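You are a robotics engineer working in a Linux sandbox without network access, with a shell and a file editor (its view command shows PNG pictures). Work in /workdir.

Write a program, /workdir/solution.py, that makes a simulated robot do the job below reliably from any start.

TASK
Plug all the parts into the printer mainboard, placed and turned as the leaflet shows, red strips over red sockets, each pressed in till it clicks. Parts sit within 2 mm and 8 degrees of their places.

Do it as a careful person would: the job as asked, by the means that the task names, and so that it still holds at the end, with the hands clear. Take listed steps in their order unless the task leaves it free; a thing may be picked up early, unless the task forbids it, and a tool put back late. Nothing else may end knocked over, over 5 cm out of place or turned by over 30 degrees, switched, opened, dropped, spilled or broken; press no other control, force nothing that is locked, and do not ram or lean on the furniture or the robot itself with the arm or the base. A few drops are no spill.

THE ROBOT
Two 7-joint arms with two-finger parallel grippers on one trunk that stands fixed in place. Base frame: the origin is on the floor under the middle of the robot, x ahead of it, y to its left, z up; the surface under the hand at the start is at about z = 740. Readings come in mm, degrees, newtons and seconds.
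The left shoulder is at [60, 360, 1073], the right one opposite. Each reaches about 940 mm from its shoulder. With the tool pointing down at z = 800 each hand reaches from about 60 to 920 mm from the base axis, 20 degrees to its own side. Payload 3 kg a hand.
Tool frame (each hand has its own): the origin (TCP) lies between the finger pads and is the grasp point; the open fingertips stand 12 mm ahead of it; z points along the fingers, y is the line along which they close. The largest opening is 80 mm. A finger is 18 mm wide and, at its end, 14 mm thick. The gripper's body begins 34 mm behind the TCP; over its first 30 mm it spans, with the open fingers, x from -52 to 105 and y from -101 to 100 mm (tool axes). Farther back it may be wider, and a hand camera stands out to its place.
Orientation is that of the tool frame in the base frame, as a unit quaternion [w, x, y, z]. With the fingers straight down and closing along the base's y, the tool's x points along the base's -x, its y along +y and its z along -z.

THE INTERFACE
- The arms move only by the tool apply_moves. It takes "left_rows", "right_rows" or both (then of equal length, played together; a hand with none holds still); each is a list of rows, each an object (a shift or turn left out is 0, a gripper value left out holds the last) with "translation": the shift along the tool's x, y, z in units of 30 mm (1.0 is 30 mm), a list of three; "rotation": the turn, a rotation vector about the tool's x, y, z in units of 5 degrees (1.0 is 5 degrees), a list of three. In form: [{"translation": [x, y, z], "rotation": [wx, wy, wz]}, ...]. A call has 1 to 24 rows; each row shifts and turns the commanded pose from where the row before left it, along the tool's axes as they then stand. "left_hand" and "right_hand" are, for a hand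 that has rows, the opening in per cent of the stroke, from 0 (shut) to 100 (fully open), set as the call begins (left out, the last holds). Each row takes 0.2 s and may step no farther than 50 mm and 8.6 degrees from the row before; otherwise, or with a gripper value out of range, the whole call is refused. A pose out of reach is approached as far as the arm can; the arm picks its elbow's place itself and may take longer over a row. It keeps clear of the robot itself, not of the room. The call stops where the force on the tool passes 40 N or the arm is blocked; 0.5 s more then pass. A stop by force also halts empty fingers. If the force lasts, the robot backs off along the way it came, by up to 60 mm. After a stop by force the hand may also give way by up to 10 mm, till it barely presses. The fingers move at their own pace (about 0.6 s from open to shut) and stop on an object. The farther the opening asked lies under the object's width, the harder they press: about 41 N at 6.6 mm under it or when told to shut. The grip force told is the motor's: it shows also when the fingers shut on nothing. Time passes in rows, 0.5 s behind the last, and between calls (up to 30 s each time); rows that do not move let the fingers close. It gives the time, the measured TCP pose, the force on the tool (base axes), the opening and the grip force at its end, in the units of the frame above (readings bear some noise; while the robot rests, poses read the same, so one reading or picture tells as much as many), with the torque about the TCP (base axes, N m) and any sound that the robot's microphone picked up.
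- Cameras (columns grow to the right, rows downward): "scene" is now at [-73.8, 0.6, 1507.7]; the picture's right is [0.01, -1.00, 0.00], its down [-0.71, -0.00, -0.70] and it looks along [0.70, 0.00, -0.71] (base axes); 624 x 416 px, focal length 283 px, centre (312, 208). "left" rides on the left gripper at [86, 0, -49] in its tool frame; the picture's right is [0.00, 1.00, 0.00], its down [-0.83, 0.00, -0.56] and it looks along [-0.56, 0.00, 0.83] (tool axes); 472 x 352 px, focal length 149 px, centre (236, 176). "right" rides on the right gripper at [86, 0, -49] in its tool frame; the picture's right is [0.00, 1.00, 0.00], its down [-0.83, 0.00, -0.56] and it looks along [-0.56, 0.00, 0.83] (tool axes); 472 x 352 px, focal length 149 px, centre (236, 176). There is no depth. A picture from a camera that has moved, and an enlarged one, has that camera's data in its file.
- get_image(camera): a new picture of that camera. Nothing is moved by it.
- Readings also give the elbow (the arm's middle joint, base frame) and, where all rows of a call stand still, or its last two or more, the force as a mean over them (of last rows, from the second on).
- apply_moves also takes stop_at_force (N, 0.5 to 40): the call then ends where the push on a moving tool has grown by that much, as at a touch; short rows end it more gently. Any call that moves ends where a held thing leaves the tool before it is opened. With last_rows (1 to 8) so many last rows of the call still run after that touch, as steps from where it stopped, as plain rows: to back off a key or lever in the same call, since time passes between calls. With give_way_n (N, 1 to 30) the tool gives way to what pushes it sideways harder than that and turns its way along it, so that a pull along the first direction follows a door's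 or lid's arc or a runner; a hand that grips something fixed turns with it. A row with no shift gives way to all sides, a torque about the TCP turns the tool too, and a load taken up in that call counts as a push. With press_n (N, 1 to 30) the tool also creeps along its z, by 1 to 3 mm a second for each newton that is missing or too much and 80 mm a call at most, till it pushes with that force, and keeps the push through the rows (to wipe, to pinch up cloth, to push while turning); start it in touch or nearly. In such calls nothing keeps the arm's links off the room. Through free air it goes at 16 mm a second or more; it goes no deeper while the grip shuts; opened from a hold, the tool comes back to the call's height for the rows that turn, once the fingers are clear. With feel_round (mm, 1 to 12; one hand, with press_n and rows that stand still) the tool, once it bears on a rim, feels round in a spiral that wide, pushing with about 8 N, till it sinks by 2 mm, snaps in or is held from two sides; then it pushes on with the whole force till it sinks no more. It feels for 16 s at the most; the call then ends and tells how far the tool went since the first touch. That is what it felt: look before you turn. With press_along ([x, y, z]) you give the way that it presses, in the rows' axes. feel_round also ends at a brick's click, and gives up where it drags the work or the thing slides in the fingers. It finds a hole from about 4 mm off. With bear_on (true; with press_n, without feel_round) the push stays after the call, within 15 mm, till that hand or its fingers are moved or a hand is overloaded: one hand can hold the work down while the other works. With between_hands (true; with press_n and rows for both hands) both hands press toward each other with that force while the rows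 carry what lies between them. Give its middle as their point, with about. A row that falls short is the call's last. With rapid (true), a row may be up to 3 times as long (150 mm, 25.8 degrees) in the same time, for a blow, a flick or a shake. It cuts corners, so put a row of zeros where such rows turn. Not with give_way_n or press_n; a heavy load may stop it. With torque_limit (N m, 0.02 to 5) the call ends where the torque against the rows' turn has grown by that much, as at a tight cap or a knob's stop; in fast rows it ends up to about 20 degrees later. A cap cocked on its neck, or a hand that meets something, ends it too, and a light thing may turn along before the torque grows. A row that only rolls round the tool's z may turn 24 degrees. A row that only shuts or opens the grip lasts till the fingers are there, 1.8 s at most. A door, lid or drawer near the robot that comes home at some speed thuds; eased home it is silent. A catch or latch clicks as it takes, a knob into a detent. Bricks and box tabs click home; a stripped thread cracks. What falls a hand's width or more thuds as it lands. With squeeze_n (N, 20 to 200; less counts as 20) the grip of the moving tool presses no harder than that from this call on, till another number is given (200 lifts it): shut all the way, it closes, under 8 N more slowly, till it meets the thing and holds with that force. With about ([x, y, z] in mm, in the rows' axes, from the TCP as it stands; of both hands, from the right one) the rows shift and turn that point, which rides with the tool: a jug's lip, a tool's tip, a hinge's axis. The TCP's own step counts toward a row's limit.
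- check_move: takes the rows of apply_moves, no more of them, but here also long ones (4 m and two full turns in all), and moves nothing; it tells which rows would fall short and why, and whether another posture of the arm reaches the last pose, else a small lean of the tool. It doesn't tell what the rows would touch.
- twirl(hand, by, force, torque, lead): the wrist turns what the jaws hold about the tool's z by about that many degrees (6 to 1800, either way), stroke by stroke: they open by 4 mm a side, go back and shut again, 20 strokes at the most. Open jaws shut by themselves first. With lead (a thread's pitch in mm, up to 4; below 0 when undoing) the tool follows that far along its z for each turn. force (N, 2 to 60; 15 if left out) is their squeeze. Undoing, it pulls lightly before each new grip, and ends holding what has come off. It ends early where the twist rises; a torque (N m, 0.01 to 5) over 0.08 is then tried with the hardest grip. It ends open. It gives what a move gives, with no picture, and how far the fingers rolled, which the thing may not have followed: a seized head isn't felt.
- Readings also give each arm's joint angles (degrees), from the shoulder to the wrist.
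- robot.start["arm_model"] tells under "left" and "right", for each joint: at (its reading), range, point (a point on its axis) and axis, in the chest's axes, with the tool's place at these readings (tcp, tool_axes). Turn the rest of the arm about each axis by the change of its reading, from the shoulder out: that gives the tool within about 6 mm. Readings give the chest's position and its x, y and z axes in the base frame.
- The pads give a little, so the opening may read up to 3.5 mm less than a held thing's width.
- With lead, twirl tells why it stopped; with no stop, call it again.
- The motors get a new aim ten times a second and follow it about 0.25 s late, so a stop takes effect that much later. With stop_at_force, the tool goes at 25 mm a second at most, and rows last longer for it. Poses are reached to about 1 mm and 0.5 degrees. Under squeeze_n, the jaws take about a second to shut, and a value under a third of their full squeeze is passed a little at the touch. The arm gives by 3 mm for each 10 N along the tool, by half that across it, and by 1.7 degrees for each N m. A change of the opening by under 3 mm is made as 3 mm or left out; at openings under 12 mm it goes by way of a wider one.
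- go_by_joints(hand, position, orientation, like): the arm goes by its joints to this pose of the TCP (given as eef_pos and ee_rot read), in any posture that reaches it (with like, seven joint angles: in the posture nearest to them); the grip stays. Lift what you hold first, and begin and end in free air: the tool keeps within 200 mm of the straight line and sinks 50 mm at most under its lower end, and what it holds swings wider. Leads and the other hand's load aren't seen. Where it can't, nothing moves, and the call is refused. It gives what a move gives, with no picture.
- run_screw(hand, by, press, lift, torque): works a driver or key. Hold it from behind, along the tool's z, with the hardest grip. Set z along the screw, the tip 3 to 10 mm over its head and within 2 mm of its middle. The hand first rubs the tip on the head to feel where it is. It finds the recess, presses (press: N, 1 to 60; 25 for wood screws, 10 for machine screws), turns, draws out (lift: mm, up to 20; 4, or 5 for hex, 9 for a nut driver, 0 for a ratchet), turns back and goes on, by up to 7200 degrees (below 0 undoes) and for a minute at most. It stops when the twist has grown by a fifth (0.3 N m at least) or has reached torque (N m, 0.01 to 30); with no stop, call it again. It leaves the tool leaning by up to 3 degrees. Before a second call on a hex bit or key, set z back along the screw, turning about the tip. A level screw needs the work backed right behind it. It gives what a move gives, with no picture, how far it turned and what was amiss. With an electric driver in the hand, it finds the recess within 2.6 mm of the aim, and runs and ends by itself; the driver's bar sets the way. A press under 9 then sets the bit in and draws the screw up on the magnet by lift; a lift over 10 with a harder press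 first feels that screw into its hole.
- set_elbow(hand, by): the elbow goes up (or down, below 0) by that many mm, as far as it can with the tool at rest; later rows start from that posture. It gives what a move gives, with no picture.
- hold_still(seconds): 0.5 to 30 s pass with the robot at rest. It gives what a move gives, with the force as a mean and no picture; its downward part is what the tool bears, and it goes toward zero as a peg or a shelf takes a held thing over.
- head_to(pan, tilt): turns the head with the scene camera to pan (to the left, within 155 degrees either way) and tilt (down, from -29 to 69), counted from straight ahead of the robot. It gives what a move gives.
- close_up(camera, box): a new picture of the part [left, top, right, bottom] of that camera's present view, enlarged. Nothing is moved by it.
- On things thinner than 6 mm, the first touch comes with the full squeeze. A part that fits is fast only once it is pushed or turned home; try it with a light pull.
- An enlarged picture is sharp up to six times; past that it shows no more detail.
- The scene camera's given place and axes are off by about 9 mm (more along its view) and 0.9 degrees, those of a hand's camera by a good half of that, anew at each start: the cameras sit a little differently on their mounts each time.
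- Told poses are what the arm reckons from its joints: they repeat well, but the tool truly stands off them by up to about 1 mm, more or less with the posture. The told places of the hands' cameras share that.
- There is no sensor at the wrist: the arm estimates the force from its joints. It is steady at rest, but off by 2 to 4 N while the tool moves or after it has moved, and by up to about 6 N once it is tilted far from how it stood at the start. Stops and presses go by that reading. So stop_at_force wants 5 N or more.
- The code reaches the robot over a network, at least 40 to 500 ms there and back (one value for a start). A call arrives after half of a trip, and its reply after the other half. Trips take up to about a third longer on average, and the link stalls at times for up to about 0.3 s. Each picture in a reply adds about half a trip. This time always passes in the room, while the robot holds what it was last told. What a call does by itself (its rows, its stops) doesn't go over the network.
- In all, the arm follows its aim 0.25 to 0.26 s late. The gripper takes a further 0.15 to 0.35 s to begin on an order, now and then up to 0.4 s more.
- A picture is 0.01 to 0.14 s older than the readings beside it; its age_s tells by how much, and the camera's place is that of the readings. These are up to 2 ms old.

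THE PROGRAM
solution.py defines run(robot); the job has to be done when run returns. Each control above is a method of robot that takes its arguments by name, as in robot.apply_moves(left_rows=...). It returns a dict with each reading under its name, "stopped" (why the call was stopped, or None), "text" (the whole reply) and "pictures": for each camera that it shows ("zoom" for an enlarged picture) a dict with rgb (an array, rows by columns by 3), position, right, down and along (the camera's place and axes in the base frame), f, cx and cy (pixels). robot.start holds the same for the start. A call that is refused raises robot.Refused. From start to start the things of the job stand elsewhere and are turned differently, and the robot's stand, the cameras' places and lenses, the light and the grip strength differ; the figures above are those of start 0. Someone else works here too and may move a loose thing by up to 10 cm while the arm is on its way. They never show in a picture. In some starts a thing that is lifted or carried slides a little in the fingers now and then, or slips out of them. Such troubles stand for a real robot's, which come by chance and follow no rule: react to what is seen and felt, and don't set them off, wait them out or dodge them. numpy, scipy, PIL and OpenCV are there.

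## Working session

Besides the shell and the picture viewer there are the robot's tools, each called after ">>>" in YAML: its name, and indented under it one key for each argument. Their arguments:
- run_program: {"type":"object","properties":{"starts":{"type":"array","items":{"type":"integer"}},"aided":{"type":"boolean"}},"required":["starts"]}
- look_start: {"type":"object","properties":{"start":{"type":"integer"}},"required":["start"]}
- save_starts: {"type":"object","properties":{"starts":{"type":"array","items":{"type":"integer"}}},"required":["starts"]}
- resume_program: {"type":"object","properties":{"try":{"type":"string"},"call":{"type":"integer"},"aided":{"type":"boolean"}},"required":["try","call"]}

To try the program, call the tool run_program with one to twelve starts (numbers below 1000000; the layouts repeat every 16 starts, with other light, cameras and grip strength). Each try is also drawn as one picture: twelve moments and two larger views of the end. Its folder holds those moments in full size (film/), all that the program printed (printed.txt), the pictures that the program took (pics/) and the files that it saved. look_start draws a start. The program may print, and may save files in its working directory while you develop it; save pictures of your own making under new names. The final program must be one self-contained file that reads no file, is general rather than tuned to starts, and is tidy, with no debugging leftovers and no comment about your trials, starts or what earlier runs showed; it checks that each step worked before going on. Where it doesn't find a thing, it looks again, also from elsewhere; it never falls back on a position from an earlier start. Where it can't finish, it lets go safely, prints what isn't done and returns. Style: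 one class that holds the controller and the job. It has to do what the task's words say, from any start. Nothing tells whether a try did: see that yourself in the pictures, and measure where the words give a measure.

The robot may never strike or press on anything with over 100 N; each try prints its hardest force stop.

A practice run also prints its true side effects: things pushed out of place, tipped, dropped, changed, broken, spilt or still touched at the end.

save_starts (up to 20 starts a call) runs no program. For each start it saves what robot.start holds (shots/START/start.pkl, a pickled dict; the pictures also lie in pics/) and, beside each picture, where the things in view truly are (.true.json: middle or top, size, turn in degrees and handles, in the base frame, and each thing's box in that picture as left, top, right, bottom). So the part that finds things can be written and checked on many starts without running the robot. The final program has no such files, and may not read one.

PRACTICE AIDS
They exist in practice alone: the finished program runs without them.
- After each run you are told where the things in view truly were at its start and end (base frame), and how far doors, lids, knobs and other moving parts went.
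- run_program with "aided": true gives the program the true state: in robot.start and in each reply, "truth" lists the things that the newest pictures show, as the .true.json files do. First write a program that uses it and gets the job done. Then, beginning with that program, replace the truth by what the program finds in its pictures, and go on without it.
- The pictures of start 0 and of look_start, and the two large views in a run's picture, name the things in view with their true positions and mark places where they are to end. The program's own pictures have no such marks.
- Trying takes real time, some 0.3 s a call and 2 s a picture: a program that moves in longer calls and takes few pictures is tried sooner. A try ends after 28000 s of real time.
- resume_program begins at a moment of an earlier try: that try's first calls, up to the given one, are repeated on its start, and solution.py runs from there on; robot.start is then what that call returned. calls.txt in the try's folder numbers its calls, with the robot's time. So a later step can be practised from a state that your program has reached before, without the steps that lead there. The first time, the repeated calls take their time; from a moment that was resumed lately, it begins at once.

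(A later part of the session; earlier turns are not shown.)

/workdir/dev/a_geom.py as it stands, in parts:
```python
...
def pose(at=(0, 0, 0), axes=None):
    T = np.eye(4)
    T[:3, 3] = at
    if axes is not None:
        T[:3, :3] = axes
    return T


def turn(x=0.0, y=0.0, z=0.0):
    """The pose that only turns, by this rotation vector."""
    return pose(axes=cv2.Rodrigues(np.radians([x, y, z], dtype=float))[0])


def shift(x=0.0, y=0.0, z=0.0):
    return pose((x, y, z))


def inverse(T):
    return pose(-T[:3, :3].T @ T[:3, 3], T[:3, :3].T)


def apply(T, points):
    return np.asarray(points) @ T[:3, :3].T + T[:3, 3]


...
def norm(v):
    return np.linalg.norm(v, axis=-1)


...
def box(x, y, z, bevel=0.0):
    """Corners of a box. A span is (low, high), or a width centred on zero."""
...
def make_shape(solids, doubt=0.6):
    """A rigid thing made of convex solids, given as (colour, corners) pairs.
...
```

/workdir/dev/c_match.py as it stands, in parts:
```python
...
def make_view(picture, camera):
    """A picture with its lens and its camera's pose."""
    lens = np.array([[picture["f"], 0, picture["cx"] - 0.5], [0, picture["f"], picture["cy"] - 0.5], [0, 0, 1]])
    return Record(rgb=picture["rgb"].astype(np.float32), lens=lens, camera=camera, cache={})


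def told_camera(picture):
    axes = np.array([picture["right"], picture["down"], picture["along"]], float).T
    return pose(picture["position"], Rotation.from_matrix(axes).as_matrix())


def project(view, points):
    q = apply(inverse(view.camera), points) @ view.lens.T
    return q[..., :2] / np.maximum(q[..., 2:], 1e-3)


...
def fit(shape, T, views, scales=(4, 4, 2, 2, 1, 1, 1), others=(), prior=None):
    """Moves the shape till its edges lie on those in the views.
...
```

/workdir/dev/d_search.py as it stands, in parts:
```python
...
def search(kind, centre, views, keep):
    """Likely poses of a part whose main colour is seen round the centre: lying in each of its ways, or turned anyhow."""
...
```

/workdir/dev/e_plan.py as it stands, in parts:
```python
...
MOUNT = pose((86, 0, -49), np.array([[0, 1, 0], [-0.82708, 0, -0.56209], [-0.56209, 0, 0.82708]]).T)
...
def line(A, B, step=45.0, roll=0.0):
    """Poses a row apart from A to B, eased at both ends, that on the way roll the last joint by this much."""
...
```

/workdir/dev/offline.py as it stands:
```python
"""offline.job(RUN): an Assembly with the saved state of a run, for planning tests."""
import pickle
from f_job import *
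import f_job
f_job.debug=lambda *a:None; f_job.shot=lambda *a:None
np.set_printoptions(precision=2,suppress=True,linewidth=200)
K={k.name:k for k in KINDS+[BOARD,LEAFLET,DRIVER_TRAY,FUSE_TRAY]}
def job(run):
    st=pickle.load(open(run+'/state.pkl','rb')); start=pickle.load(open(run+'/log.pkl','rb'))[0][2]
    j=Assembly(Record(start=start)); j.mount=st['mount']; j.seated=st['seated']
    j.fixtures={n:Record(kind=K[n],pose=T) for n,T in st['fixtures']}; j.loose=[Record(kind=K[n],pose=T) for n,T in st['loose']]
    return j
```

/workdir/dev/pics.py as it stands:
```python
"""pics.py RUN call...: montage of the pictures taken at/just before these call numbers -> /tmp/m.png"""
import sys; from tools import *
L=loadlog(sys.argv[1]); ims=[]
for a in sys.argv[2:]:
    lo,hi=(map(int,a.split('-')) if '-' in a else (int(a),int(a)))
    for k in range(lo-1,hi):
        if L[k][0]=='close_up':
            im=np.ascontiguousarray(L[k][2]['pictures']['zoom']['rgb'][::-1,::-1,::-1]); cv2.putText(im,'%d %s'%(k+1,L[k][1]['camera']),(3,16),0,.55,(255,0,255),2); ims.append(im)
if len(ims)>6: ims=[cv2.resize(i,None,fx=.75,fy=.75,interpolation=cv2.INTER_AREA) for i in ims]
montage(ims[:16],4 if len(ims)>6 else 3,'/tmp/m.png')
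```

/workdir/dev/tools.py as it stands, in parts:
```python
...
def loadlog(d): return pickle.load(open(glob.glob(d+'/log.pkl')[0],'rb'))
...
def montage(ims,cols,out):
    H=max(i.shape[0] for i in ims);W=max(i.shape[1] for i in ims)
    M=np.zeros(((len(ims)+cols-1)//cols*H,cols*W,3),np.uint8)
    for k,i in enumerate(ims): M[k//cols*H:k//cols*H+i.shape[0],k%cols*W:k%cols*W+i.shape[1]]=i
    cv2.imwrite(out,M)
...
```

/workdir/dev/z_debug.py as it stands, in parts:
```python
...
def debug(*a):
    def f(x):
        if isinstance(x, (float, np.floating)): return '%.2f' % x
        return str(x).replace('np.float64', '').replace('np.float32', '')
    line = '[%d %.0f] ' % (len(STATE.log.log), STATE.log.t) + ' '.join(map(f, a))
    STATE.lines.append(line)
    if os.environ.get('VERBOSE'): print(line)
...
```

View /tmp/m.png

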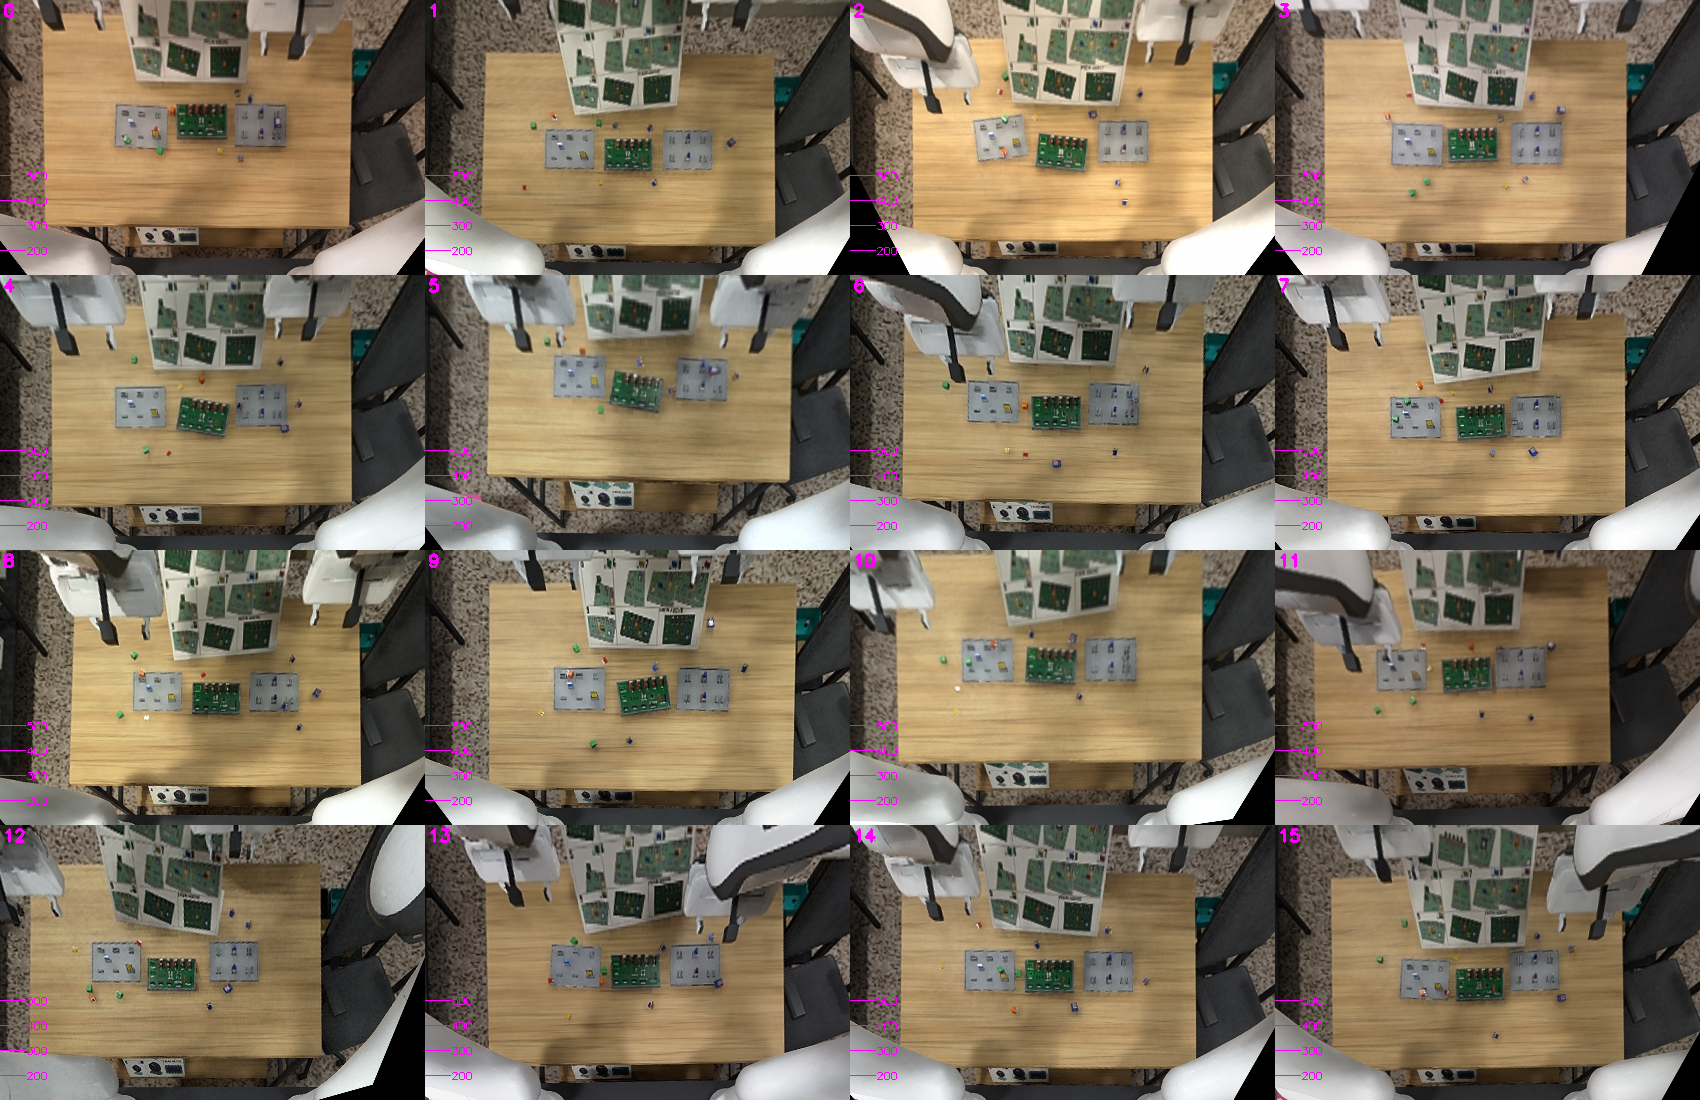

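```bash
cd /workdir && python3 dev/brief.py runs/015_start51 639 1108 | grep -v -E 'refit|rough|fixtures|elbow' | head -60; python3 dev/brief.py runs/015_start51 1214 1310 | grep -v -E 'refit|rough|fixtures|elbow' | head -20
```

```text
[639 894] again terminal block 0.77 196.02 [0.06 0.03 0.07] [ 0.09 -0.04 0.01]
[639 894] SEATED terminal block [ 0.03 -0.06 0.07] [-0.05 -0.09 0.01]
[639 894] PICK terminal block [429.01 298.23 746.56] left 9.41 28.42 [-0. -8.52 -3.68] [0. 0.91 0.41] [-0.18 0.37 -0.91]
[643 906] again terminal block 0.78 287.54 [0.2 0.3 0.05] [-0.04 -0.08 -0.33]
[648 915] approached [ 0.79 -0.41 0.01]
[649 915] again terminal block 0.60 249.59 [-0.39 0.53 -0.34] [0.15 0.04 0.18]
[651 917] gripped 19.40 20.42 32.40 [ 2.5 -1.7 -0.1]
[654 921] in hand 1 terminal block 0.63 19.40 [ 0.4 -0.15 -0.31] [ 0.26 -0.16 -0.15] along -0.50
[654 921] PASS terminal block left 0.00 [-0.35 -0.84 -0.42]
[655 926] REPLY thud stopped in row 21 (left hand): the held thing left the tool; the commanded pose is now the measured one
[655 926] SETBACK terminal block a move was stopped: stopped in row 21 (left hand): the held thing left the tool; the commanded pose is now the measured one
[676 964] inspect green [466.87 22.54 750. ] []
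[694 991] inspect green [609.79 136.14 759.95] [('terminal block', (0.21), 23)]
[694 991] SETBACK terminal block no terminal block is found that can be taken
[725 1042] inspect green [617.15 133.74 750. ] [('terminal block', (0.27), 30)]
[729 1046] inspect green [617.27 135.13 750. ] [('terminal block', (0.24), 20)]
[733 1053] inspect green [283.71 106.77 744.98] [('terminal block', (0.68), 266)]
[733 1053] -> terminal block [283.29 106.98 746.56] 90.00
[733 1053] PICK terminal block [283.29 106.98 746.56] left 11.31 28.42 [-0. -5.94 -0.4 ] [0. 1. 0.] [-0. -0. -1.]
[735 1057] again terminal block 0.78 394.86 [0.19 0.14 0.05] [-0.12 0.02 0.04]
[739 1064] approached [ 0.02 -0.27 -0.24]
[740 1064] again terminal block 0.71 359.64 [ 0.14 0.19 -0.33] [ 0.07 -0.11 -0.04]
[742 1067] gripped 19.80 20.42 32.60 [ 2.1 -0.8 -1. ]
[744 1070] REPLY None stopped in row 8 (left hand): the held thing left the tool; the commanded pose is now the measured one
[744 1070] SETBACK terminal block a move was stopped: stopped in row 8 (left hand): the held thing left the tool; the commanded pose is now the measured one
[765 1106] inspect green [277.49 102.65 747.16] [('terminal block', (0.65), 255)]
[765 1106] -> terminal block [277.72 102.23 746.56] 90.00
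[783 1134] inspect blue [621.04 310.73 758.94] [('blue fuse', (0.73), 121)]
[783 1134] -> blue fuse [620.94 310.84 755.48] 0.07
[787 1139] inspect yellow [574.93 219.22 765.43] [('memory card', (0.71), 136)]
[787 1139] -> memory card [576.07 219.18 759.48] 0.07
[787 1139] PICK terminal block [277.72 102.23 746.56] left 10.14 28.42 [ 0. 5.94 -3.4 ] [-0. -1. 0.] [-0. 0. -1.]
[789 1142] again terminal block 0.69 380.49 [ 0.37 -0.09 -0. ] [-0.16 0.08 -0.14]
[794 1151] approached [-0.26 0.13 -0.49]
[795 1151] again terminal block 0.60 340.81 [ 0.09 0.17 -0.28] [-0.16 0.07 0. ]
[797 1153] gripped 19.40 20.42 32.10 [ 0.6 -0.7 1.5]
[800 1156] in hand 1 terminal block 0.71 19.40 [ 0.46 -0.06 -0.13] [ 0.14 -0.03 0.16] along -0.46
[800 1156] PASS terminal block left 0.00 [ 0. -0.71 -0.7 ]
[801 1160] REPLY None stopped in row 12 (left hand): the held thing left the tool; the commanded pose is now the measured one
[801 1160] SETBACK terminal block a move was stopped: stopped in row 12 (left hand): the held thing left the tool; the commanded pose is now the measured one
[822 1196] inspect green [386.83 40.94 750. ] []
[840 1223] inspect green [609.37 136.2 760.31] [('terminal block', (0.19), 20)]
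[844 1228] inspect green [609.53 136.38 760.05] [('terminal block', (0.22), 18)]
[848 1233] inspect green [609.32 136.32 760.53] [('terminal block', (0.17), 17)]
[852 1238] inspect green [573.94 40.6 750. ] [('terminal block', (0.22), 26)]
[856 1243] inspect green [573.56 40.54 750. ] [('terminal block', (0.16), 15)]
[860 1248] inspect green [552.96 30.23 750. ] []
[864 1252] inspect green [614.47 130.99 750. ] [('terminal block', (0.34), 8)]
[868 1257] inspect green [610.19 136.63 758.85] [('terminal block', (0.2), 17)]
[872 1262] inspect green [609.6 136.05 760.02] [('terminal block', (0.2), 26)]
[876 1268] inspect green [609.64 136.38 759.93] [('terminal block', (0.22), 20)]
[880 1273] inspect green [608.74 137.11 761.58] [('terminal block', (0.25), 31)]
[884 1278] inspect green [616.75 136.14 750. ] [('terminal block', (0.35), 55)]
[888 1283] inspect green [609.22 136.83 761.52] [('terminal block', (0.24), 27)]
[892 1288] inspect green [576.28 101.36 750. ] []
[897 1298] inspect green [554.01 5.27 750. ] []
[897 1298] SETBACK terminal block no terminal block is found that can be taken
[928 1348] inspect green [616.23 133.6 750. ] [('terminal block', (0.21), 23)]
[932 1353] inspect green [617.81 135.45 750. ] [('terminal block', (0.32), 19)]
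[932 1353] SETBACK terminal block no terminal block is found that can be taken
[1214 1743] again blue fuse 0.66 98.20 [ 0.09 -0.25 0.07] [-0.05 -0.01 0.09]
[1214 1743] SEATED blue fuse [0.25 0.08 0.07] [ 0.01 -0.05 0.09]
[1214 1743] PICK red fuse [817.23 311.73 742.38] left -0.54 32.83 [ 13.05 -13.61 12.17] [-0.64 0.65 -0.41] [ 0.37 -0.64 -0.67]
[1218 1756] again red fuse 0.67 230.29 [-0.03 0.31 -0.03] [ 0. -0.01 0.09]
[1223 1765] approached [ 0.35 0.06 -0.4 ]
[1224 1765] again red fuse 0.54 232.95 [-0.02 -0.19 -0.11] [0.05 0.02 0.26]
[1226 1767] gripped 0.00 4.37 21.90 [ 1.5 1. -2.8]
[1228 1769] SETBACK red fuse the fingers missed the red fuse
[1249 1807] inspect red [827.96 301.31 741.51] [('red fuse', (0.55), 97)]
[1249 1807] -> red fuse [830.58 302.03 742.38] 87.38
[1267 1834] inspect green [618.02 137.31 750. ] [('terminal block', (0.18), 19)]
[1271 1840] inspect green [574.11 20.57 750. ] [('terminal block', (0.27), 16)]
[1275 1846] inspect green [322.99 20.76 750.8 ] [('terminal block', (0.7), 240)]
[1275 1846] -> terminal block [323.02 20.58 752.02] 180.00
[1275 1846] SETBACK red fuse no red fuse is found that can be taken
[1308 1901] inspect red [827.52 301.82 742.08] [('red fuse', (0.63), 118)]
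[1308 1901] -> red fuse [830.16 302.59 742.38] 87.38
[1308 1901] SETBACK red fuse no red fuse is found that can be taken
```

```bash
cd /workdir && python3 dev/brief.py runs/015_start49 591 640 | grep -v -E 'refit|rough|fixtures' | head -40
```

```text
[591 839] again terminal block 0.76 205.73 [ 0.15 0.17 -0.02] [0.11 0.01 0.05]
[591 839] SEATED terminal block [-0.17 0.15 -0.02] [-0.01 0.11 0.05]
[591 839] PICK terminal block [734.44 171.33 746.56] left 4 28.42 [ 0. -5.94 4.18] [ 0. 1. -0.] [ 0. 0. -1.]
[594 847] again terminal block 0.81 376.92 [-0.28 -0.46 0.26] [-0.01 -0.07 0.13]
[597 854] approached [-0.03 -0.46 -0.14]
[598 854] again terminal block 0.64 334.06 [-0.5 0.12 0.56] [-0. 0.21 -0.16]
[600 857] gripped 19.80 20.42 26.70 [-1.2 -3.8 0.9]
[603 860] in hand 1 terminal block 0.73 19.80 [-1.2 0.05 0.6 ] [-0.01 -0.3 0.21] along 1.34
[603 860] PASS terminal block left -2.30 [-0. -0.71 -0.71]
[605 865] in hand 1 terminal block 0.72 19.80 [-1.25 0.06 0.7 ] [0.02 0.05 0.05] along 1.44
[607 870] short [('right', ((10.100581455648687), (3.327438240112434)), [43.2, 12.8, -13.5, 138.1, 91.5, 42.3, -47.7])]
[609 872] short [('right', ((7.132774610147809), (2.606099685793781)), [43.7, 12.6, -13.2, 137.8, 90.1, 41.1, -45.3])]
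[610 873] REPLY None stopped in row 2 (left hand): the force on the tool passed its limit at 47 N (the readings are from after the stop) (hand on the other arm); the comm
[610 873] SETBACK terminal block a move was stopped: stopped in row 2 (left hand): the force on the tool passed its limit at 47 N (the readings are from after the stop) (
[627 904] PASS terminal block left -2.30 [ 0.45 -0.71 -0.54]
[630 911] in hand 1 terminal block 0.67 19.80 [-1.24 0.03 0.69] [-0.04 0.03 -0.04] along 1.42
[632 918] short [('right', ((8.864637174829104), (2.9585506023884154)), [54.1, 7.4, -18.2, 147.9, 143.5, 38.2, 60.5])]
[633 918] short [('right', ((3.987412519601267), (2.011787109443184)), [54.5, 7.4, -17.5, 146.9, 144.7, 36.2, 61.1])]
[635 920] again terminal block 0.14 66.93 [-5.66 5.63 5.12] [-0.6 -0.22 -0.42]
[636 922] SETBACK terminal block the terminal block isn't where it was
```

```bash
cd /workdir && python3 dev/pics.py runs/015_start51 1215-1250 1272-1275
```

```text
(no output)
```

View /tmp/m.png

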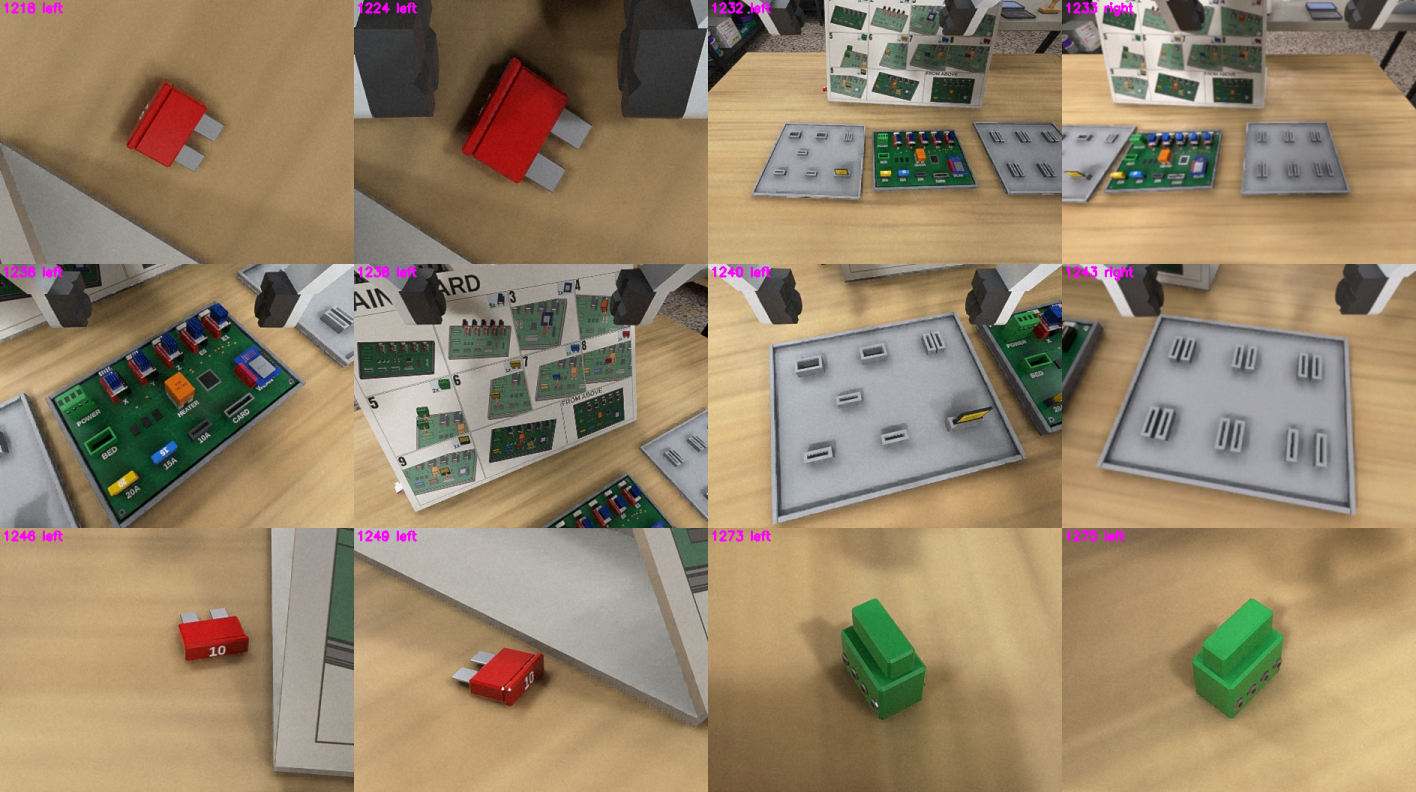

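```bash
cd /workdir && f() { echo "--- $1 $2"; python3 dev/brief.py runs/015_start$1 $2 $3 | grep -v -E 'rough|fixtures|elbow' | cut -c1-150 | head -${4:-14}; }; f 48 462 471; f 50 724 745 16; f 52 621 628; f 52 243 251; f 55 545 562 16; f 55 811 813; f 51 317 337; f 51 1499 1506; f 51 1545 1553
```

```text
--- 48 462
[464 694] in hand 1 wireless module 0.46 24.90 [-0.81 0.1 0.25] [ 0.03 -0.57 -0.33] along 0.80
[464 694] PLUG wireless module right 5 0 20
[467 703] in hand 1 wireless module 0.47 24.90 [-0.56 -0.15 2.65] [0.18 0.51 0.49] along 2.02
[468 703] refit mainboard 0.54 [(0.54)] [-0.41 -0.26 -1.01] [ 0.13 -0.2 0.48]
[470 710] REPLY None stopped in row 6 (right hand): the held thing left the tool; the commanded pose is now the measured one
[470 710] SETBACK wireless module the wireless module met something over its socket
--- 50 724
[724 1314] inspect yellow [399.54 41.31 742.8 ] [('yellow fuse', (0.57), 136)]
[724 1314] -> yellow fuse [399.61 44.86 742.38] 87.38
[724 1314] PICK yellow fuse [399.61 44.86 742.38] left 7.71 26.70 [ -0. -10.84 -3.9 ] [0. 1. 0.] [ 0. -0.05 -1. ]
[726 1319] again yellow fuse 0.68 206.89 [-0.11 0.02 0.12] [-0.22 -0.01 -0.07]
[731 1330] approached [-1.05 0.32 -1.25]
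[732 1330] again yellow fuse 0.61 151.54 [0.04 0.38 0.41] [-0.2 0.01 -0.08]
[733 1333] REPLY None stopped in row 1 (left hand): the force on the tool passed its limit at 40 N (the readings are from after the stop); the command
[734 1334] gripped 17.50 18.70 40.90 [-0.3 -2.3 0. ]
[737 1338] in hand 1 yellow fuse 0.57 17.50 [ 0.76 0.05 -0.42] [-0.12 0.24 -0. ] along -0.86
[737 1338] PASS yellow fuse left -0.91 [ 0. -0.71 -0.71]
[740 1345] in hand 1 yellow fuse 0.56 17.50 [ 0.82 0.05 -0.51] [ 0.05 -0.08 -0.06] along -0.97
[742 1349] again yellow fuse 0.57 74.10 [-1.29 -0.37 -0.52] [-0.06 -0.1 0.08]
[744 1356] approached [ 0.23 0.06 -0.68]
[745 1356] again yellow fuse 0.47 59.38 [-1.39 -0.21 0.37] [-0.11 -0.37 0.26]
--- 52 621
[624 978] again terminal block 0.70 283.53 [-0.97 0.9 -0.24] [-0.03 0.15 0.22]
[628 985] SETBACK terminal block an arm can't reach its goal
--- 52 243
[245 394] again stepper driver 0.43 161.69 [1.04 2.72 0.21] [-0.3 -0.04 0.47]
[250 403] approached [-0.16 0.43 -0.12]
[251 403] again stepper driver 0.32 109.65 [-0.01 0.01 -0.09] [-0.58 0.16 -0.04]
[251 403] SETBACK stepper driver the stepper driver isn't where it was
--- 55 545
[545 779] in hand 1 terminal block 0.48 19.40 [-0.08 -0.07 -0.19] [ 0.08 0.16 -0.5 ] along -0.05
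[545 779] PASS terminal block left -0.45 [-0. -0.71 -0.71]
[548 786] in hand 1 terminal block 0.51 19.40 [ 0. -0.02 0.01] [-0.08 -0.16 0.01] along 0.00
[550 790] again terminal block 0.70 178.31 [-0.64 0.36 -0.75] [-0.11 0.06 -0.05]
[555 799] approached [ 0.26 -0.25 0.87]
[556 799] again terminal block 0.63 160.59 [-0.22 -0.08 0.19] [ 0.02 0.23 -0.01]
[558 801] gripped 12.00 13.12 43.00 [-2.3 -1.8 2.1]
[561 805] REPLY thud stopped in row 4 (right hand): the held thing left the tool; the commanded pose is now the measured one
[562 809] SETBACK terminal block the terminal block has left the right hand
--- 55 811
[813 1166] again blue fuse 0.68 86.75 [ 2.1 -7.09 0.1 ] [ 0.07 -0.04 -0.4 ]
[813 1166] SETBACK blue fuse the blue fuse isn't where it was
--- 51 317
[319 428] again stepper driver 0.65 62.54 [-0.58 -0.59 0.13] [ 0.29 -0.08 -0.56]
[324 437] approached [ 0.29 0.01 -0.52]
[325 437] again stepper driver 0.59 57.41 [ 0.02 -0.41 0.23] [ 0.23 0.06 -0.05]
[327 439] gripped 20.50 22.83 32.00 [0.6 0.2 1.4]
[330 443] in hand 1 stepper driver 0.44 20.50 [ 1.19 0.42 -3.6 ] [ -0.26 -11.38 0.38] along -2.88
[330 443] PASS stepper driver right 0.00 [-0. 0.82 -0.58]
[333 451] in hand 1 stepper driver 0.48 20.50 [-0.51 0.12 0.2 ] [-0.05 -0.66 -0.01] along 0.54
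[335 457] again stepper driver 0.16 121.47 [-1.84 -0.58 -0.06] [-0.03 -0.05 -0.01]
[336 459] SETBACK stepper driver the stepper driver isn't where it was
--- 51 1499
[1500 2206] again memory card 0.48 45.22 [-0.34 -0.11 -0. ] [-0.03 -0.05 -0.18]
[1505 2214] approached [-0.27 0.68 -0.22]
[1506 2214] again memory card 0.33 28.31 [ 0.12 -0. 0.01] [-0.01 0.19 -0.28]
[1506 2214] SETBACK memory card the memory card isn't where it was
--- 51 1545
[1547 2288] again memory card 0.39 70.77 [0.84 0.72 0.02] [ 0.01 -0.01 -0.7 ]
[1552 2296] approached [ 0.36 0.16 -0.44]
[1553 2296] again memory card 0.30 50.38 [0.23 0.19 0.04] [-0.01 0.21 1.13]
[1553 2296] SETBACK memory card the memory card isn't where it was
```

```bash
cd /workdir && python3 dev/pics.py runs/015_start51 319 325 330 333 335 1500 1506 1553 && python3 dev/brief.py runs/015_start52 624 630 | cut -c1-200 | head; python3 - <<'E'
import sys; sys.path.insert(0,'dev')
from tools import *
L=loadlog('runs/015_start52')
for k in range(623,628):
    o=L[k][2]
    if 'left_eef_pos' in o: print(k,L[k][0],o['left_eef_pos'],o['left_ee_rot'],o['left_joint angles'],o['stopped'])
E
```

```text
[624 978] again terminal block 0.70 283.53 [-0.97 0.9 -0.24] [-0.03 0.15 0.22]
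[628 985] SETBACK terminal block an arm can't reach its goal
624 apply_moves [842.6, 316.2, 776.2] [0.207, 0.108, 0.972, -0.024] [1.9, 57.6, 1.9, 82.5, 9.5, 16.4, -18.7] None
625 apply_moves [842.5, 317.3, 776.0] [0.207, 0.108, 0.972, -0.024] [1.8, 57.6, 1.9, 82.5, 9.5, 16.4, -18.8] None
626 apply_moves [842.7, 316.8, 777.2] [0.203, 0.109, 0.973, -0.024] [1.9, 57.5, 1.8, 82.2, 9.4, 17.3, -18.6] None
627 apply_moves [842.8, 318.7, 775.7] [0.207, 0.108, 0.972, -0.024] [1.6, 57.7, 2.0, 82.4, 9.5, 16.4, -18.9] None
```

View /tmp/m.png

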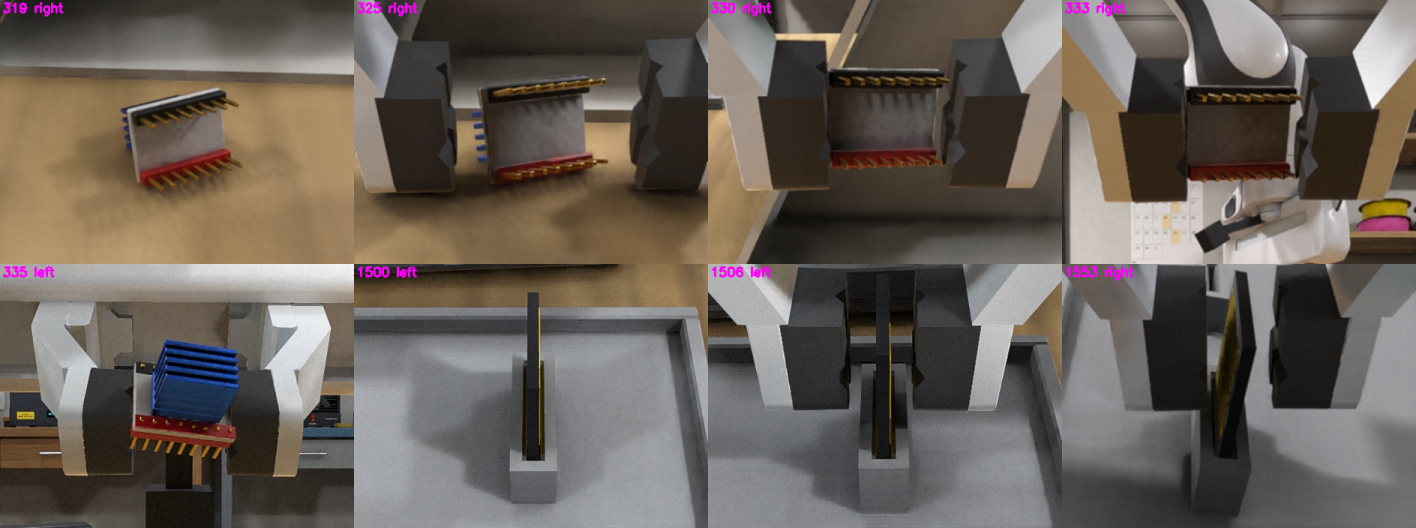

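```bash
cd /workdir && python3 - <<'E' | head -50
import re,glob,numpy as np,collections
sh=collections.defaultdict(list); ag=collections.defaultdict(list)
for f in sorted(glob.glob('runs/015_*/debug.txt')):
    for l in open(f):
        m=re.match(r'\[(\d+) \d+\] in hand (\d) (\D+) ([\d.]+) ([\d.]+) \[(.*?)\] \[(.*?)\]',l)
        if m:
            d=np.array(m[6].split(),float); r=np.array(m[7].split(),float); sh[m[3],m[2]].append(float(m[4]))
            if np.linalg.norm(d)>2.2 or np.linalg.norm(r)>4 or float(m[4])<.42: print(f[14:16],re.sub(' +',' ',l.strip())[:120])
        m=re.match(r'\[(\d+) \d+\] again (\D+) ([\d.]+)',l)
        if m: ag[m[2]].append(float(m[3]))
for k,v in sorted(sh.items()): print(k,len(v),np.percentile(v,[0,10,50]).round(2),end='; ')
print()
for k,v in sorted(ag.items()): print(k,len(v),np.percentile(v,[0,10,50]).round(2),end='; ')
E
```

```text
48 [282 435] in hand 1 stepper driver 0.51 19.70 [0.64 0.03 3.98] [-0.24 10.05 0.04] along 1.56
48 [418 637] in hand 1 stepper driver 0.63 13.30 [ 1.76 0.05 -1.5 ] [-0.07 -0.94 0.3 ] along -2.30
48 [420 641] in hand 1 stepper driver 0.80 13.30 [ 0.93 -0.05 2.62] [-0.04 0.51 -0.09] along 0.71
48 [467 703] in hand 1 wireless module 0.47 24.90 [-0.56 -0.15 2.65] [0.18 0.51 0.49] along 2.02
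48 [734 1123] in hand 1 terminal block 0.53 11.90 [0.04 0.02 2.25] [0.13 0.33 0.26] along 1.26
48 [800 1211] in hand 1 yellow fuse 0.56 4.60 [-2.3 -0.11 2.05] [ 0.76 1.29 -0.15] along 3.07
48 [808 1222] in hand 2 yellow fuse 0.62 4.60 [-2.38 -0.16 1.73] [ 0.08 -0.53 0.21] along 2.94
48 [919 1376] in hand 1 red fuse 0.50 18.00 [ 6.54 0.99 -0.74] [-2.67 0.46 1.92] along -5.69
48 [1015 1521] in hand 1 memory card 0.73 1.40 [-8.23 0.79 4.81] [ 0.02 -39.29 -1.46] along 9.54
49 [193 280] in hand 1 stepper driver 0.56 20.00 [ 1.08 -0.01 -1.25] [ 0.1 -4.07 0.08] along -1.56
49 [838 1224] in hand 1 blue fuse 0.72 4.50 [ 1.9 0. -2.52] [ 0.78 -2.69 0.16] along -2.93
49 [898 1304] in hand 1 red fuse 0.50 4.50 [-2.87 -0.29 2.46] [ 0.57 0.89 -0.23] along 3.77
49 [906 1315] in hand 2 red fuse 0.41 4.50 [-2.5 -0.3 1.73] [ 0.39 -2.7 0.12] along 3.04
50 [227 433] in hand 1 stepper driver 0.66 12.90 [-1.69 -0.09 1.47] [ 0.09 -0.54 -0.04] along 2.24
50 [271 503] in hand 1 stepper driver 0.69 19.80 [-1.09 -0.04 0.47] [ 0.51 5. -0.37] along 1.17
50 [274 510] in hand 1 stepper driver 0.48 19.80 [ 1.6 -0.01 -1.82] [ -0.14 -11.14 -0.02] along -2.28
50 [289 541] in hand 1 stepper driver 0.61 12.90 [ 2.19 -0. -2.15] [ 0.02 -4.11 -0.22] along -3.05
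50 [752 1368] in hand 1 yellow fuse 0.68 4.60 [-2.3 -0.17 1.38] [ 0.05 0.33 -0.34] along 2.66
50 [754 1373] in hand 1 yellow fuse 0.69 4.60 [-1.82 0.18 1.34] [ 0.18 0.14 -0.13] along 2.27
50 [760 1381] in hand 2 yellow fuse 0.67 4.60 [-1.96 0.11 1.41] [0.16 0.06 0.12] along 2.42
51 [155 224] in hand 1 stepper driver 0.65 12.90 [-0.18 -0.06 2.43] [-0.02 1.28 -0.26] along 1.52
51 [261 355] in hand 1 stepper driver 0.66 20.10 [ 1.92 -0. -1.26] [ 0.06 -1.58 0.12] along -2.29
51 [264 362] in hand 1 stepper driver 0.59 19.80 [ 2.8 -0.04 1.43] [ 0.48 4.02 -0.12] along -1.73
51 [330 443] in hand 1 stepper driver 0.44 20.50 [ 1.19 0.42 -3.6 ] [ -0.26 -11.38 0.38] along -2.88
51 [356 496] in hand 1 stepper driver 0.41 20.10 [-0.76 0.05 0.48] [-0.05 -1.65 0.02] along 0.90
51 [442 652] in hand 1 stepper driver 0.64 12.90 [ 2.42 -0.05 -2.16] [-0.11 1.17 0.11] along -3.24
51 [1138 1655] in hand 1 yellow fuse 0.45 4.60 [ 1.87 0.17 -1.57] [-1.36 -0.86 0.22] along -2.44
51 [1186 1713] in hand 1 blue fuse 0.60 4.60 [ 3.54 0.02 -2.13] [-0.64 1.4 0.12] along -4.12
51 [1189 1720] in hand 1 blue fuse 0.72 4.60 [ 1.99 -0.02 -2.34] [ 0.09 -3.46 -0.02] along -2.98
51 [1590 2355] in hand 1 memory card 0.88 1.50 [-2.09 0.02 0.97] [-0. -0.5 0.13] along 2.26
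52 [574 907] in hand 1 terminal block 0.41 19.80 [ 0.32 0.04 -0.12] [0.03 0.1 0.07] along -0.34
52 [728 1143] in hand 1 yellow fuse 0.47 17.50 [-2.25 -0.18 -0.12] [ 0.96 0.02 -0.85] along 1.87
52 [901 1390] in hand 1 memory card 0.76 1.50 [-0.85 -0.02 2.39] [ 0.05 1.32 -0.05] along 2.03
52 [910 1403] in hand 2 memory card 0.55 1.50 [ 1.16 0.02 -2.99] [ 0.07 -0.59 -0. ] along -2.64
53 [99 156] in hand 1 stepper driver 0.72 13.20 [ 2.04 0.38 -1.66] [-0.24 0.28 -0.03] along -2.64
53 [149 217] in hand 1 stepper driver 0.66 13.20 [ 1.87 0.12 -1.36] [ 0.01 -0.18 -0.04] along -2.32
53 [265 365] in hand 1 stepper driver 0.59 19.50 [-0.16 -0.12 3.02] [0.03 3.08 0.47] along 1.76
53 [383 539] in hand 1 stepper driver 0.61 20.10 [ 0.73 0.12 -0.39] [-0.77 7.65 0.33] along -0.82
53 [386 545] in hand 1 stepper driver 0.48 20.10 [1.26 0.08 0.95] [ 0.04 -9.49 -0.3 ] along -0.60
53 [401 570] in hand 1 stepper driver 0.62 13.20 [ 2.46 0.27 -1.81] [-0.17 -0.02 -0.06] along -3.06
53 [403 572] in hand 1 stepper driver 0.66 13.20 [ 2.22 0.19 -1.55] [-0.01 0.07 -0.02] along -2.71
53 [414 583] in hand 2 stepper driver 0.64 13.20 [ 1.87 0.15 -1.34] [ 0.06 -0.17 0.19] along -2.30
53 [791 1156] in hand 1 heater relay 0.74 19.10 [-0.74 0.09 -0.85] [-0.36 -6.11 0.31] along 0.12
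53 [1131 1635] in hand 1 yellow fuse 0.62 17.50 [ 1.96 -0.23 -1.21] [ 0.05 -0.39 0.09] along -2.31
53 [1241 1761] in hand 1 red fuse 0.31 11.20 [ 1.95 -0.91 1.99] [-0.07 0.76 -0.14] along -0.42
54 [193 302] in hand 1 stepper driver 0.69 19.90 [-0.69 -0.06 1.07] [-0.02 5.71 0. ] along 1.14
54 [197 312] in hand 1 stepper driver 0.52 19.90 [-2.08 0.06 1.9 ] [-0.12 5.75 -0.07] along 2.76
54 [212 337] in hand 1 stepper driver 0.66 13.10 [ 0.09 -0.01 0.94] [ 0.2 11.67 -0.01] along 0.48
54 [255 395] in hand 1 stepper driver 0.70 19.90 [-1.05 -0.06 1.23] [ 0.33 6.77 -0.12] along 1.54
54 [258 402] in hand 1 stepper driver 0.63 19.90 [ 1.43 0.09 -1.54] [-0.06 -7.07 -0.1 ] along -2.02
```

```bash
cd /workdir && python3 - <<'E' | head -40
import re,glob,numpy as np,sys
sys.path.insert(0,'dev')
from tools import *
for d in sorted(glob.glob('runs/01[25]_*')):
    T=open(d+'/debug.txt').read().split('\n'); L=None
    for i,l in enumerate(T):
        m=re.match(r'\[(\d+) \d+\] REPLY (\w+) .*\((\w+) hand\): the held thing left',l)
        if m:
            L=L or loadlog(d); n=int(m[1]); o=L[n-1][2]; h=m[3]
            kind=[re.match(r'.*PICK (\D+) \[',x)[1] for x in T[:i] if 'PICK' in x][-1]
            last=[x.split()[2] for x in T[:i] if re.search('PICK|PASS|PLUG|PUT',x)][-1]
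            nxt=[x for x in T[i:] if '-> '+kind in x][:1]
            print(d[-2:],n,kind[:8],last,np.round(o[h+'_eef_pos']),'->',re.sub(' +',' ',nxt[0].split(kind)[1]) if nxt else None, nxt[0].split()[0] if nxt else '')
E
```

```text
46 475 terminal PASS [469.   6. 860.] ->  [493.02 10.13 746.56] 90.00 [497
47 730 terminal PICK [602.  64. 962.] -> None 
47 836 yellow f PICK [559.  44. 883.] ->  [435.79 61.43 742.38] 87.38 [889
48 144 stepper  PLUG [ 715. -103.  830.] ->  [705.59 -81.33 751.25] 180.00 [164
48 244 stepper  PICK [ 786. -105.  821.] ->  [ 779.69 -116.64 747.22] 104.99 [266
48 470 wireless PLUG [658. -31. 788.] ->  [655.54 -31.46 767.85] 11.58 [493
51 655 terminal PASS [471.  31. 866.] ->  [283.29 106.98 746.56] 90.00 [733
51 744 terminal PICK [281. 104. 812.] ->  [277.72 102.23 746.56] 90.00 [765
51 801 terminal PASS [385.  46. 837.] ->  [323.02 20.58 752.02] 180.00 [1275
53 329 stepper  PUT [440. -45. 830.] ->  [571.02 43.8 747.22] 104.99 [368
53 898 terminal PICK [638. 157. 780.] ->  [643.78 156.25 746.56] 90.00 [924
55 561 terminal PASS [470. -42. 886.] ->  [426.13 -90.94 746.56] 90.00 [600
```

```bash
cd /workdir/dev && cat tools.py | head -50; python3 - <<'E'
from tools import *
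from offline import *
j=job('../runs/015_start48'); L=loadlog('../runs/015_start48')
def view_at(k):
    n,a,o=L[k]; hand=a['camera']; p=o['pictures']['zoom']
    r=[x[2] for x in L[:k] if hand+'_eef_pos' in x[2]][-1]
    tool=pose(r[hand+'_eef_pos'],(told_camera(p)@inverse(MOUNT))[:3,:3]); return make_view(p,tool@j.mount[hand])
V=[view_at(k) for k in (1025,1027)]
best=None
S=make_shape([("black", box(24.05, 2.15, (-12, 20)))])
for yaw in range(0,180,15):
    T=pose((415,34,741.1))@turn(z=yaw)@turn(x=90)@shift(z=-4)
    f=fit(S,T,V,(6,6,4,4,3,2,2,1,1),(),(T,[20,20,1,1,1,30]))
    if best is None or f.share*f.length>best.share*best.length: best=f
print(best.share,best.pose.round(2))
ims=[]
for v in V:
    xs=np.arange(-14,14,.05); zs=np.arange(22,-14,-.05); X,Z=np.meshgrid(xs,zs)
    P=project(v,apply(best.pose,np.stack([X,np.full_like(X,1.08),Z],-1))).astype('f4')
    im=cv2.remap(v.rgb[:,:,::-1].astype('u1'),P,None,cv2.INTER_CUBIC)
    for x in range(-12,13,2): cv2.putText(im,str(x),(int((x+14)*20)-5,12),0,.35,(255,0,255),1); cv2.line(im,(int((x+14)*20),14),(int((x+14)*20),22),(255,0,255),1)
    for z in range(-12,21,2): cv2.putText(im,str(z),(0,int((22-z)*20)+4),0,.35,(255,0,255),1); cv2.line(im,(22,int((22-z)*20)),(32,int((22-z)*20)),(255,0,255),1)
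    ims.append(im)
    print(cv2.cvtColor(v.rgb[None,176,200:300:12]/255,cv2.COLOR_RGB2HSV).round(2)[0][:3])
montage(ims,2,'/tmp/m.png')
E
```

```text
import json,cv2,numpy as np,glob,pickle
np.set_printoptions(precision=2,suppress=True,linewidth=200)
def loadpic(f):
    d=json.load(open(f.replace('.png','.json')))
    for k in('position','right','down','along'): d[k]=np.array(d[k],float)
    d['rgb']=cv2.imread(f)[:,:,::-1].copy(); return d
def loadlog(d): return pickle.load(open(glob.glob(d+'/log.pkl')[0],'rb'))
def rect(p,O,U,V,ur,vr,s=6,grid=10,C=None,A=None):
    C=p['position'] if C is None else C
    A=np.array([p['right'],p['down'],p['along']]) if A is None else A
    u,v=np.meshgrid(np.arange(ur[0],ur[1],1/s),np.arange(vr[1],vr[0],-1/s))
    P=np.array(O)+u[...,None]*np.array(U)+v[...,None]*np.array(V)
    q=(P-C)@A.T
    im=cv2.remap(p['rgb'],(p['f']*q[...,0]/q[...,2]+p['cx']-.5).astype('f4'),(p['f']*q[...,1]/q[...,2]+p['cy']-.5).astype('f4'),cv2.INTER_CUBIC)[:,:,::-1].copy()
    if grid:
        ov=im.copy()
        for g in np.arange(np.ceil(ur[0]/grid)*grid,ur[1],grid):
            x=int(round((g-ur[0])*s)); cv2.line(ov,(x,0),(x,im.shape[0]),(255,0,255),1); cv2.putText(im,'%g'%g,(x+1,10),0,.35,(255,255,255),1);cv2.putText(ov,'%g'%g,(x+1,10),0,.35,(255,255,255),1)
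        for g in np.arange(np.ceil(vr[0]/grid)*grid,vr[1],grid):
            y=int(round((vr[1]-g)*s)); cv2.line(ov,(0,y),(im.shape[1],y),(255,0,255),1); cv2.putText(im,'%g'%g,(0,y-1),0,.35,(255,255,255),1);cv2.putText(ov,'%g'%g,(0,y-1),0,.35,(255,255,255),1)
        im=cv2.addWeighted(im,.55,ov,.45,0)
    return im
def montage(ims,cols,out):
    H=max(i.shape[0] for i in ims);W=max(i.shape[1] for i in ims)
    M=np.zeros(((len(ims)+cols-1)//cols*H,cols*W,3),np.uint8)
    for k,i in enumerate(ims): M[k//cols*H:k//cols*H+i.shape[0],k%cols*W:k%cols*W+i.shape[1]]=i
    cv2.imwrite(out,M)
def overlay(shape,T,view,others=(),z=2,matches=None,crop=None):
    from c_match import edge_samples
    im=cv2.resize(view.rgb.clip(0,255).astype('u1')[:,:,::-1],None,fx=z,fy=z,interpolation=cv2.INTER_CUBIC)
    e=edge_samples(shape,T,view,2.5,others)
    P=((e.pixels+.5)*z-.5).round().astype(int)
    for u,v in P:
        if z>=3: im[v:v+2,u:u+2]=(255,0,255)
        else: im[v,u]=(255,0,255)
    if crop and len(P):
        c=(P.min(0)+P.max(0))//2; h=int(crop*z//2); c=np.clip(c,h,np.maximum(h,np.array(im.shape[1::-1])-h))
        im=im[c[1]-h:c[1]+h,c[0]-h:c[0]+h]
    return np.ascontiguousarray(im[::-1,::-1])
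def calibrate_params(build,P,items,free,scales=(2,2,1,1,1),anchor=0.3,verbose=True):
    """items: list of dict(view,T); each has its own pose. Fits free params of P."""
    from c_match import match_edges,project,edge_jacobian,make_shape,apply,pose,turn
    P=dict(P)
    for sc in scales:
        S=make_shape(build(P)); dC=[]
        for k in free:
            Q=dict(P);Q[k]+=.01; dC.append((np.vstack([c for _,c in build(Q)])-S.corners)/.01)
        dC=np.array(dC).reshape(len(free),-1,3); n=len(free); blocks=[]
        for i,it in enumerate(items):
            for view in it['views']:
0.7768772345870626 [[ -1.     0.     0.   414.77]
 [  0.     0.     1.    28.91]
 [  0.     1.    -0.   741.26]
 [  0.     0.     0.     1.  ]]
[[  0.     0.06   0.14]
 [  0.     0.06   0.14]
 [340.     0.08   0.15]]
[[31.36  0.47  0.73]
 [30.34  0.48  0.73]
 [31.11  0.48  0.66]]
```

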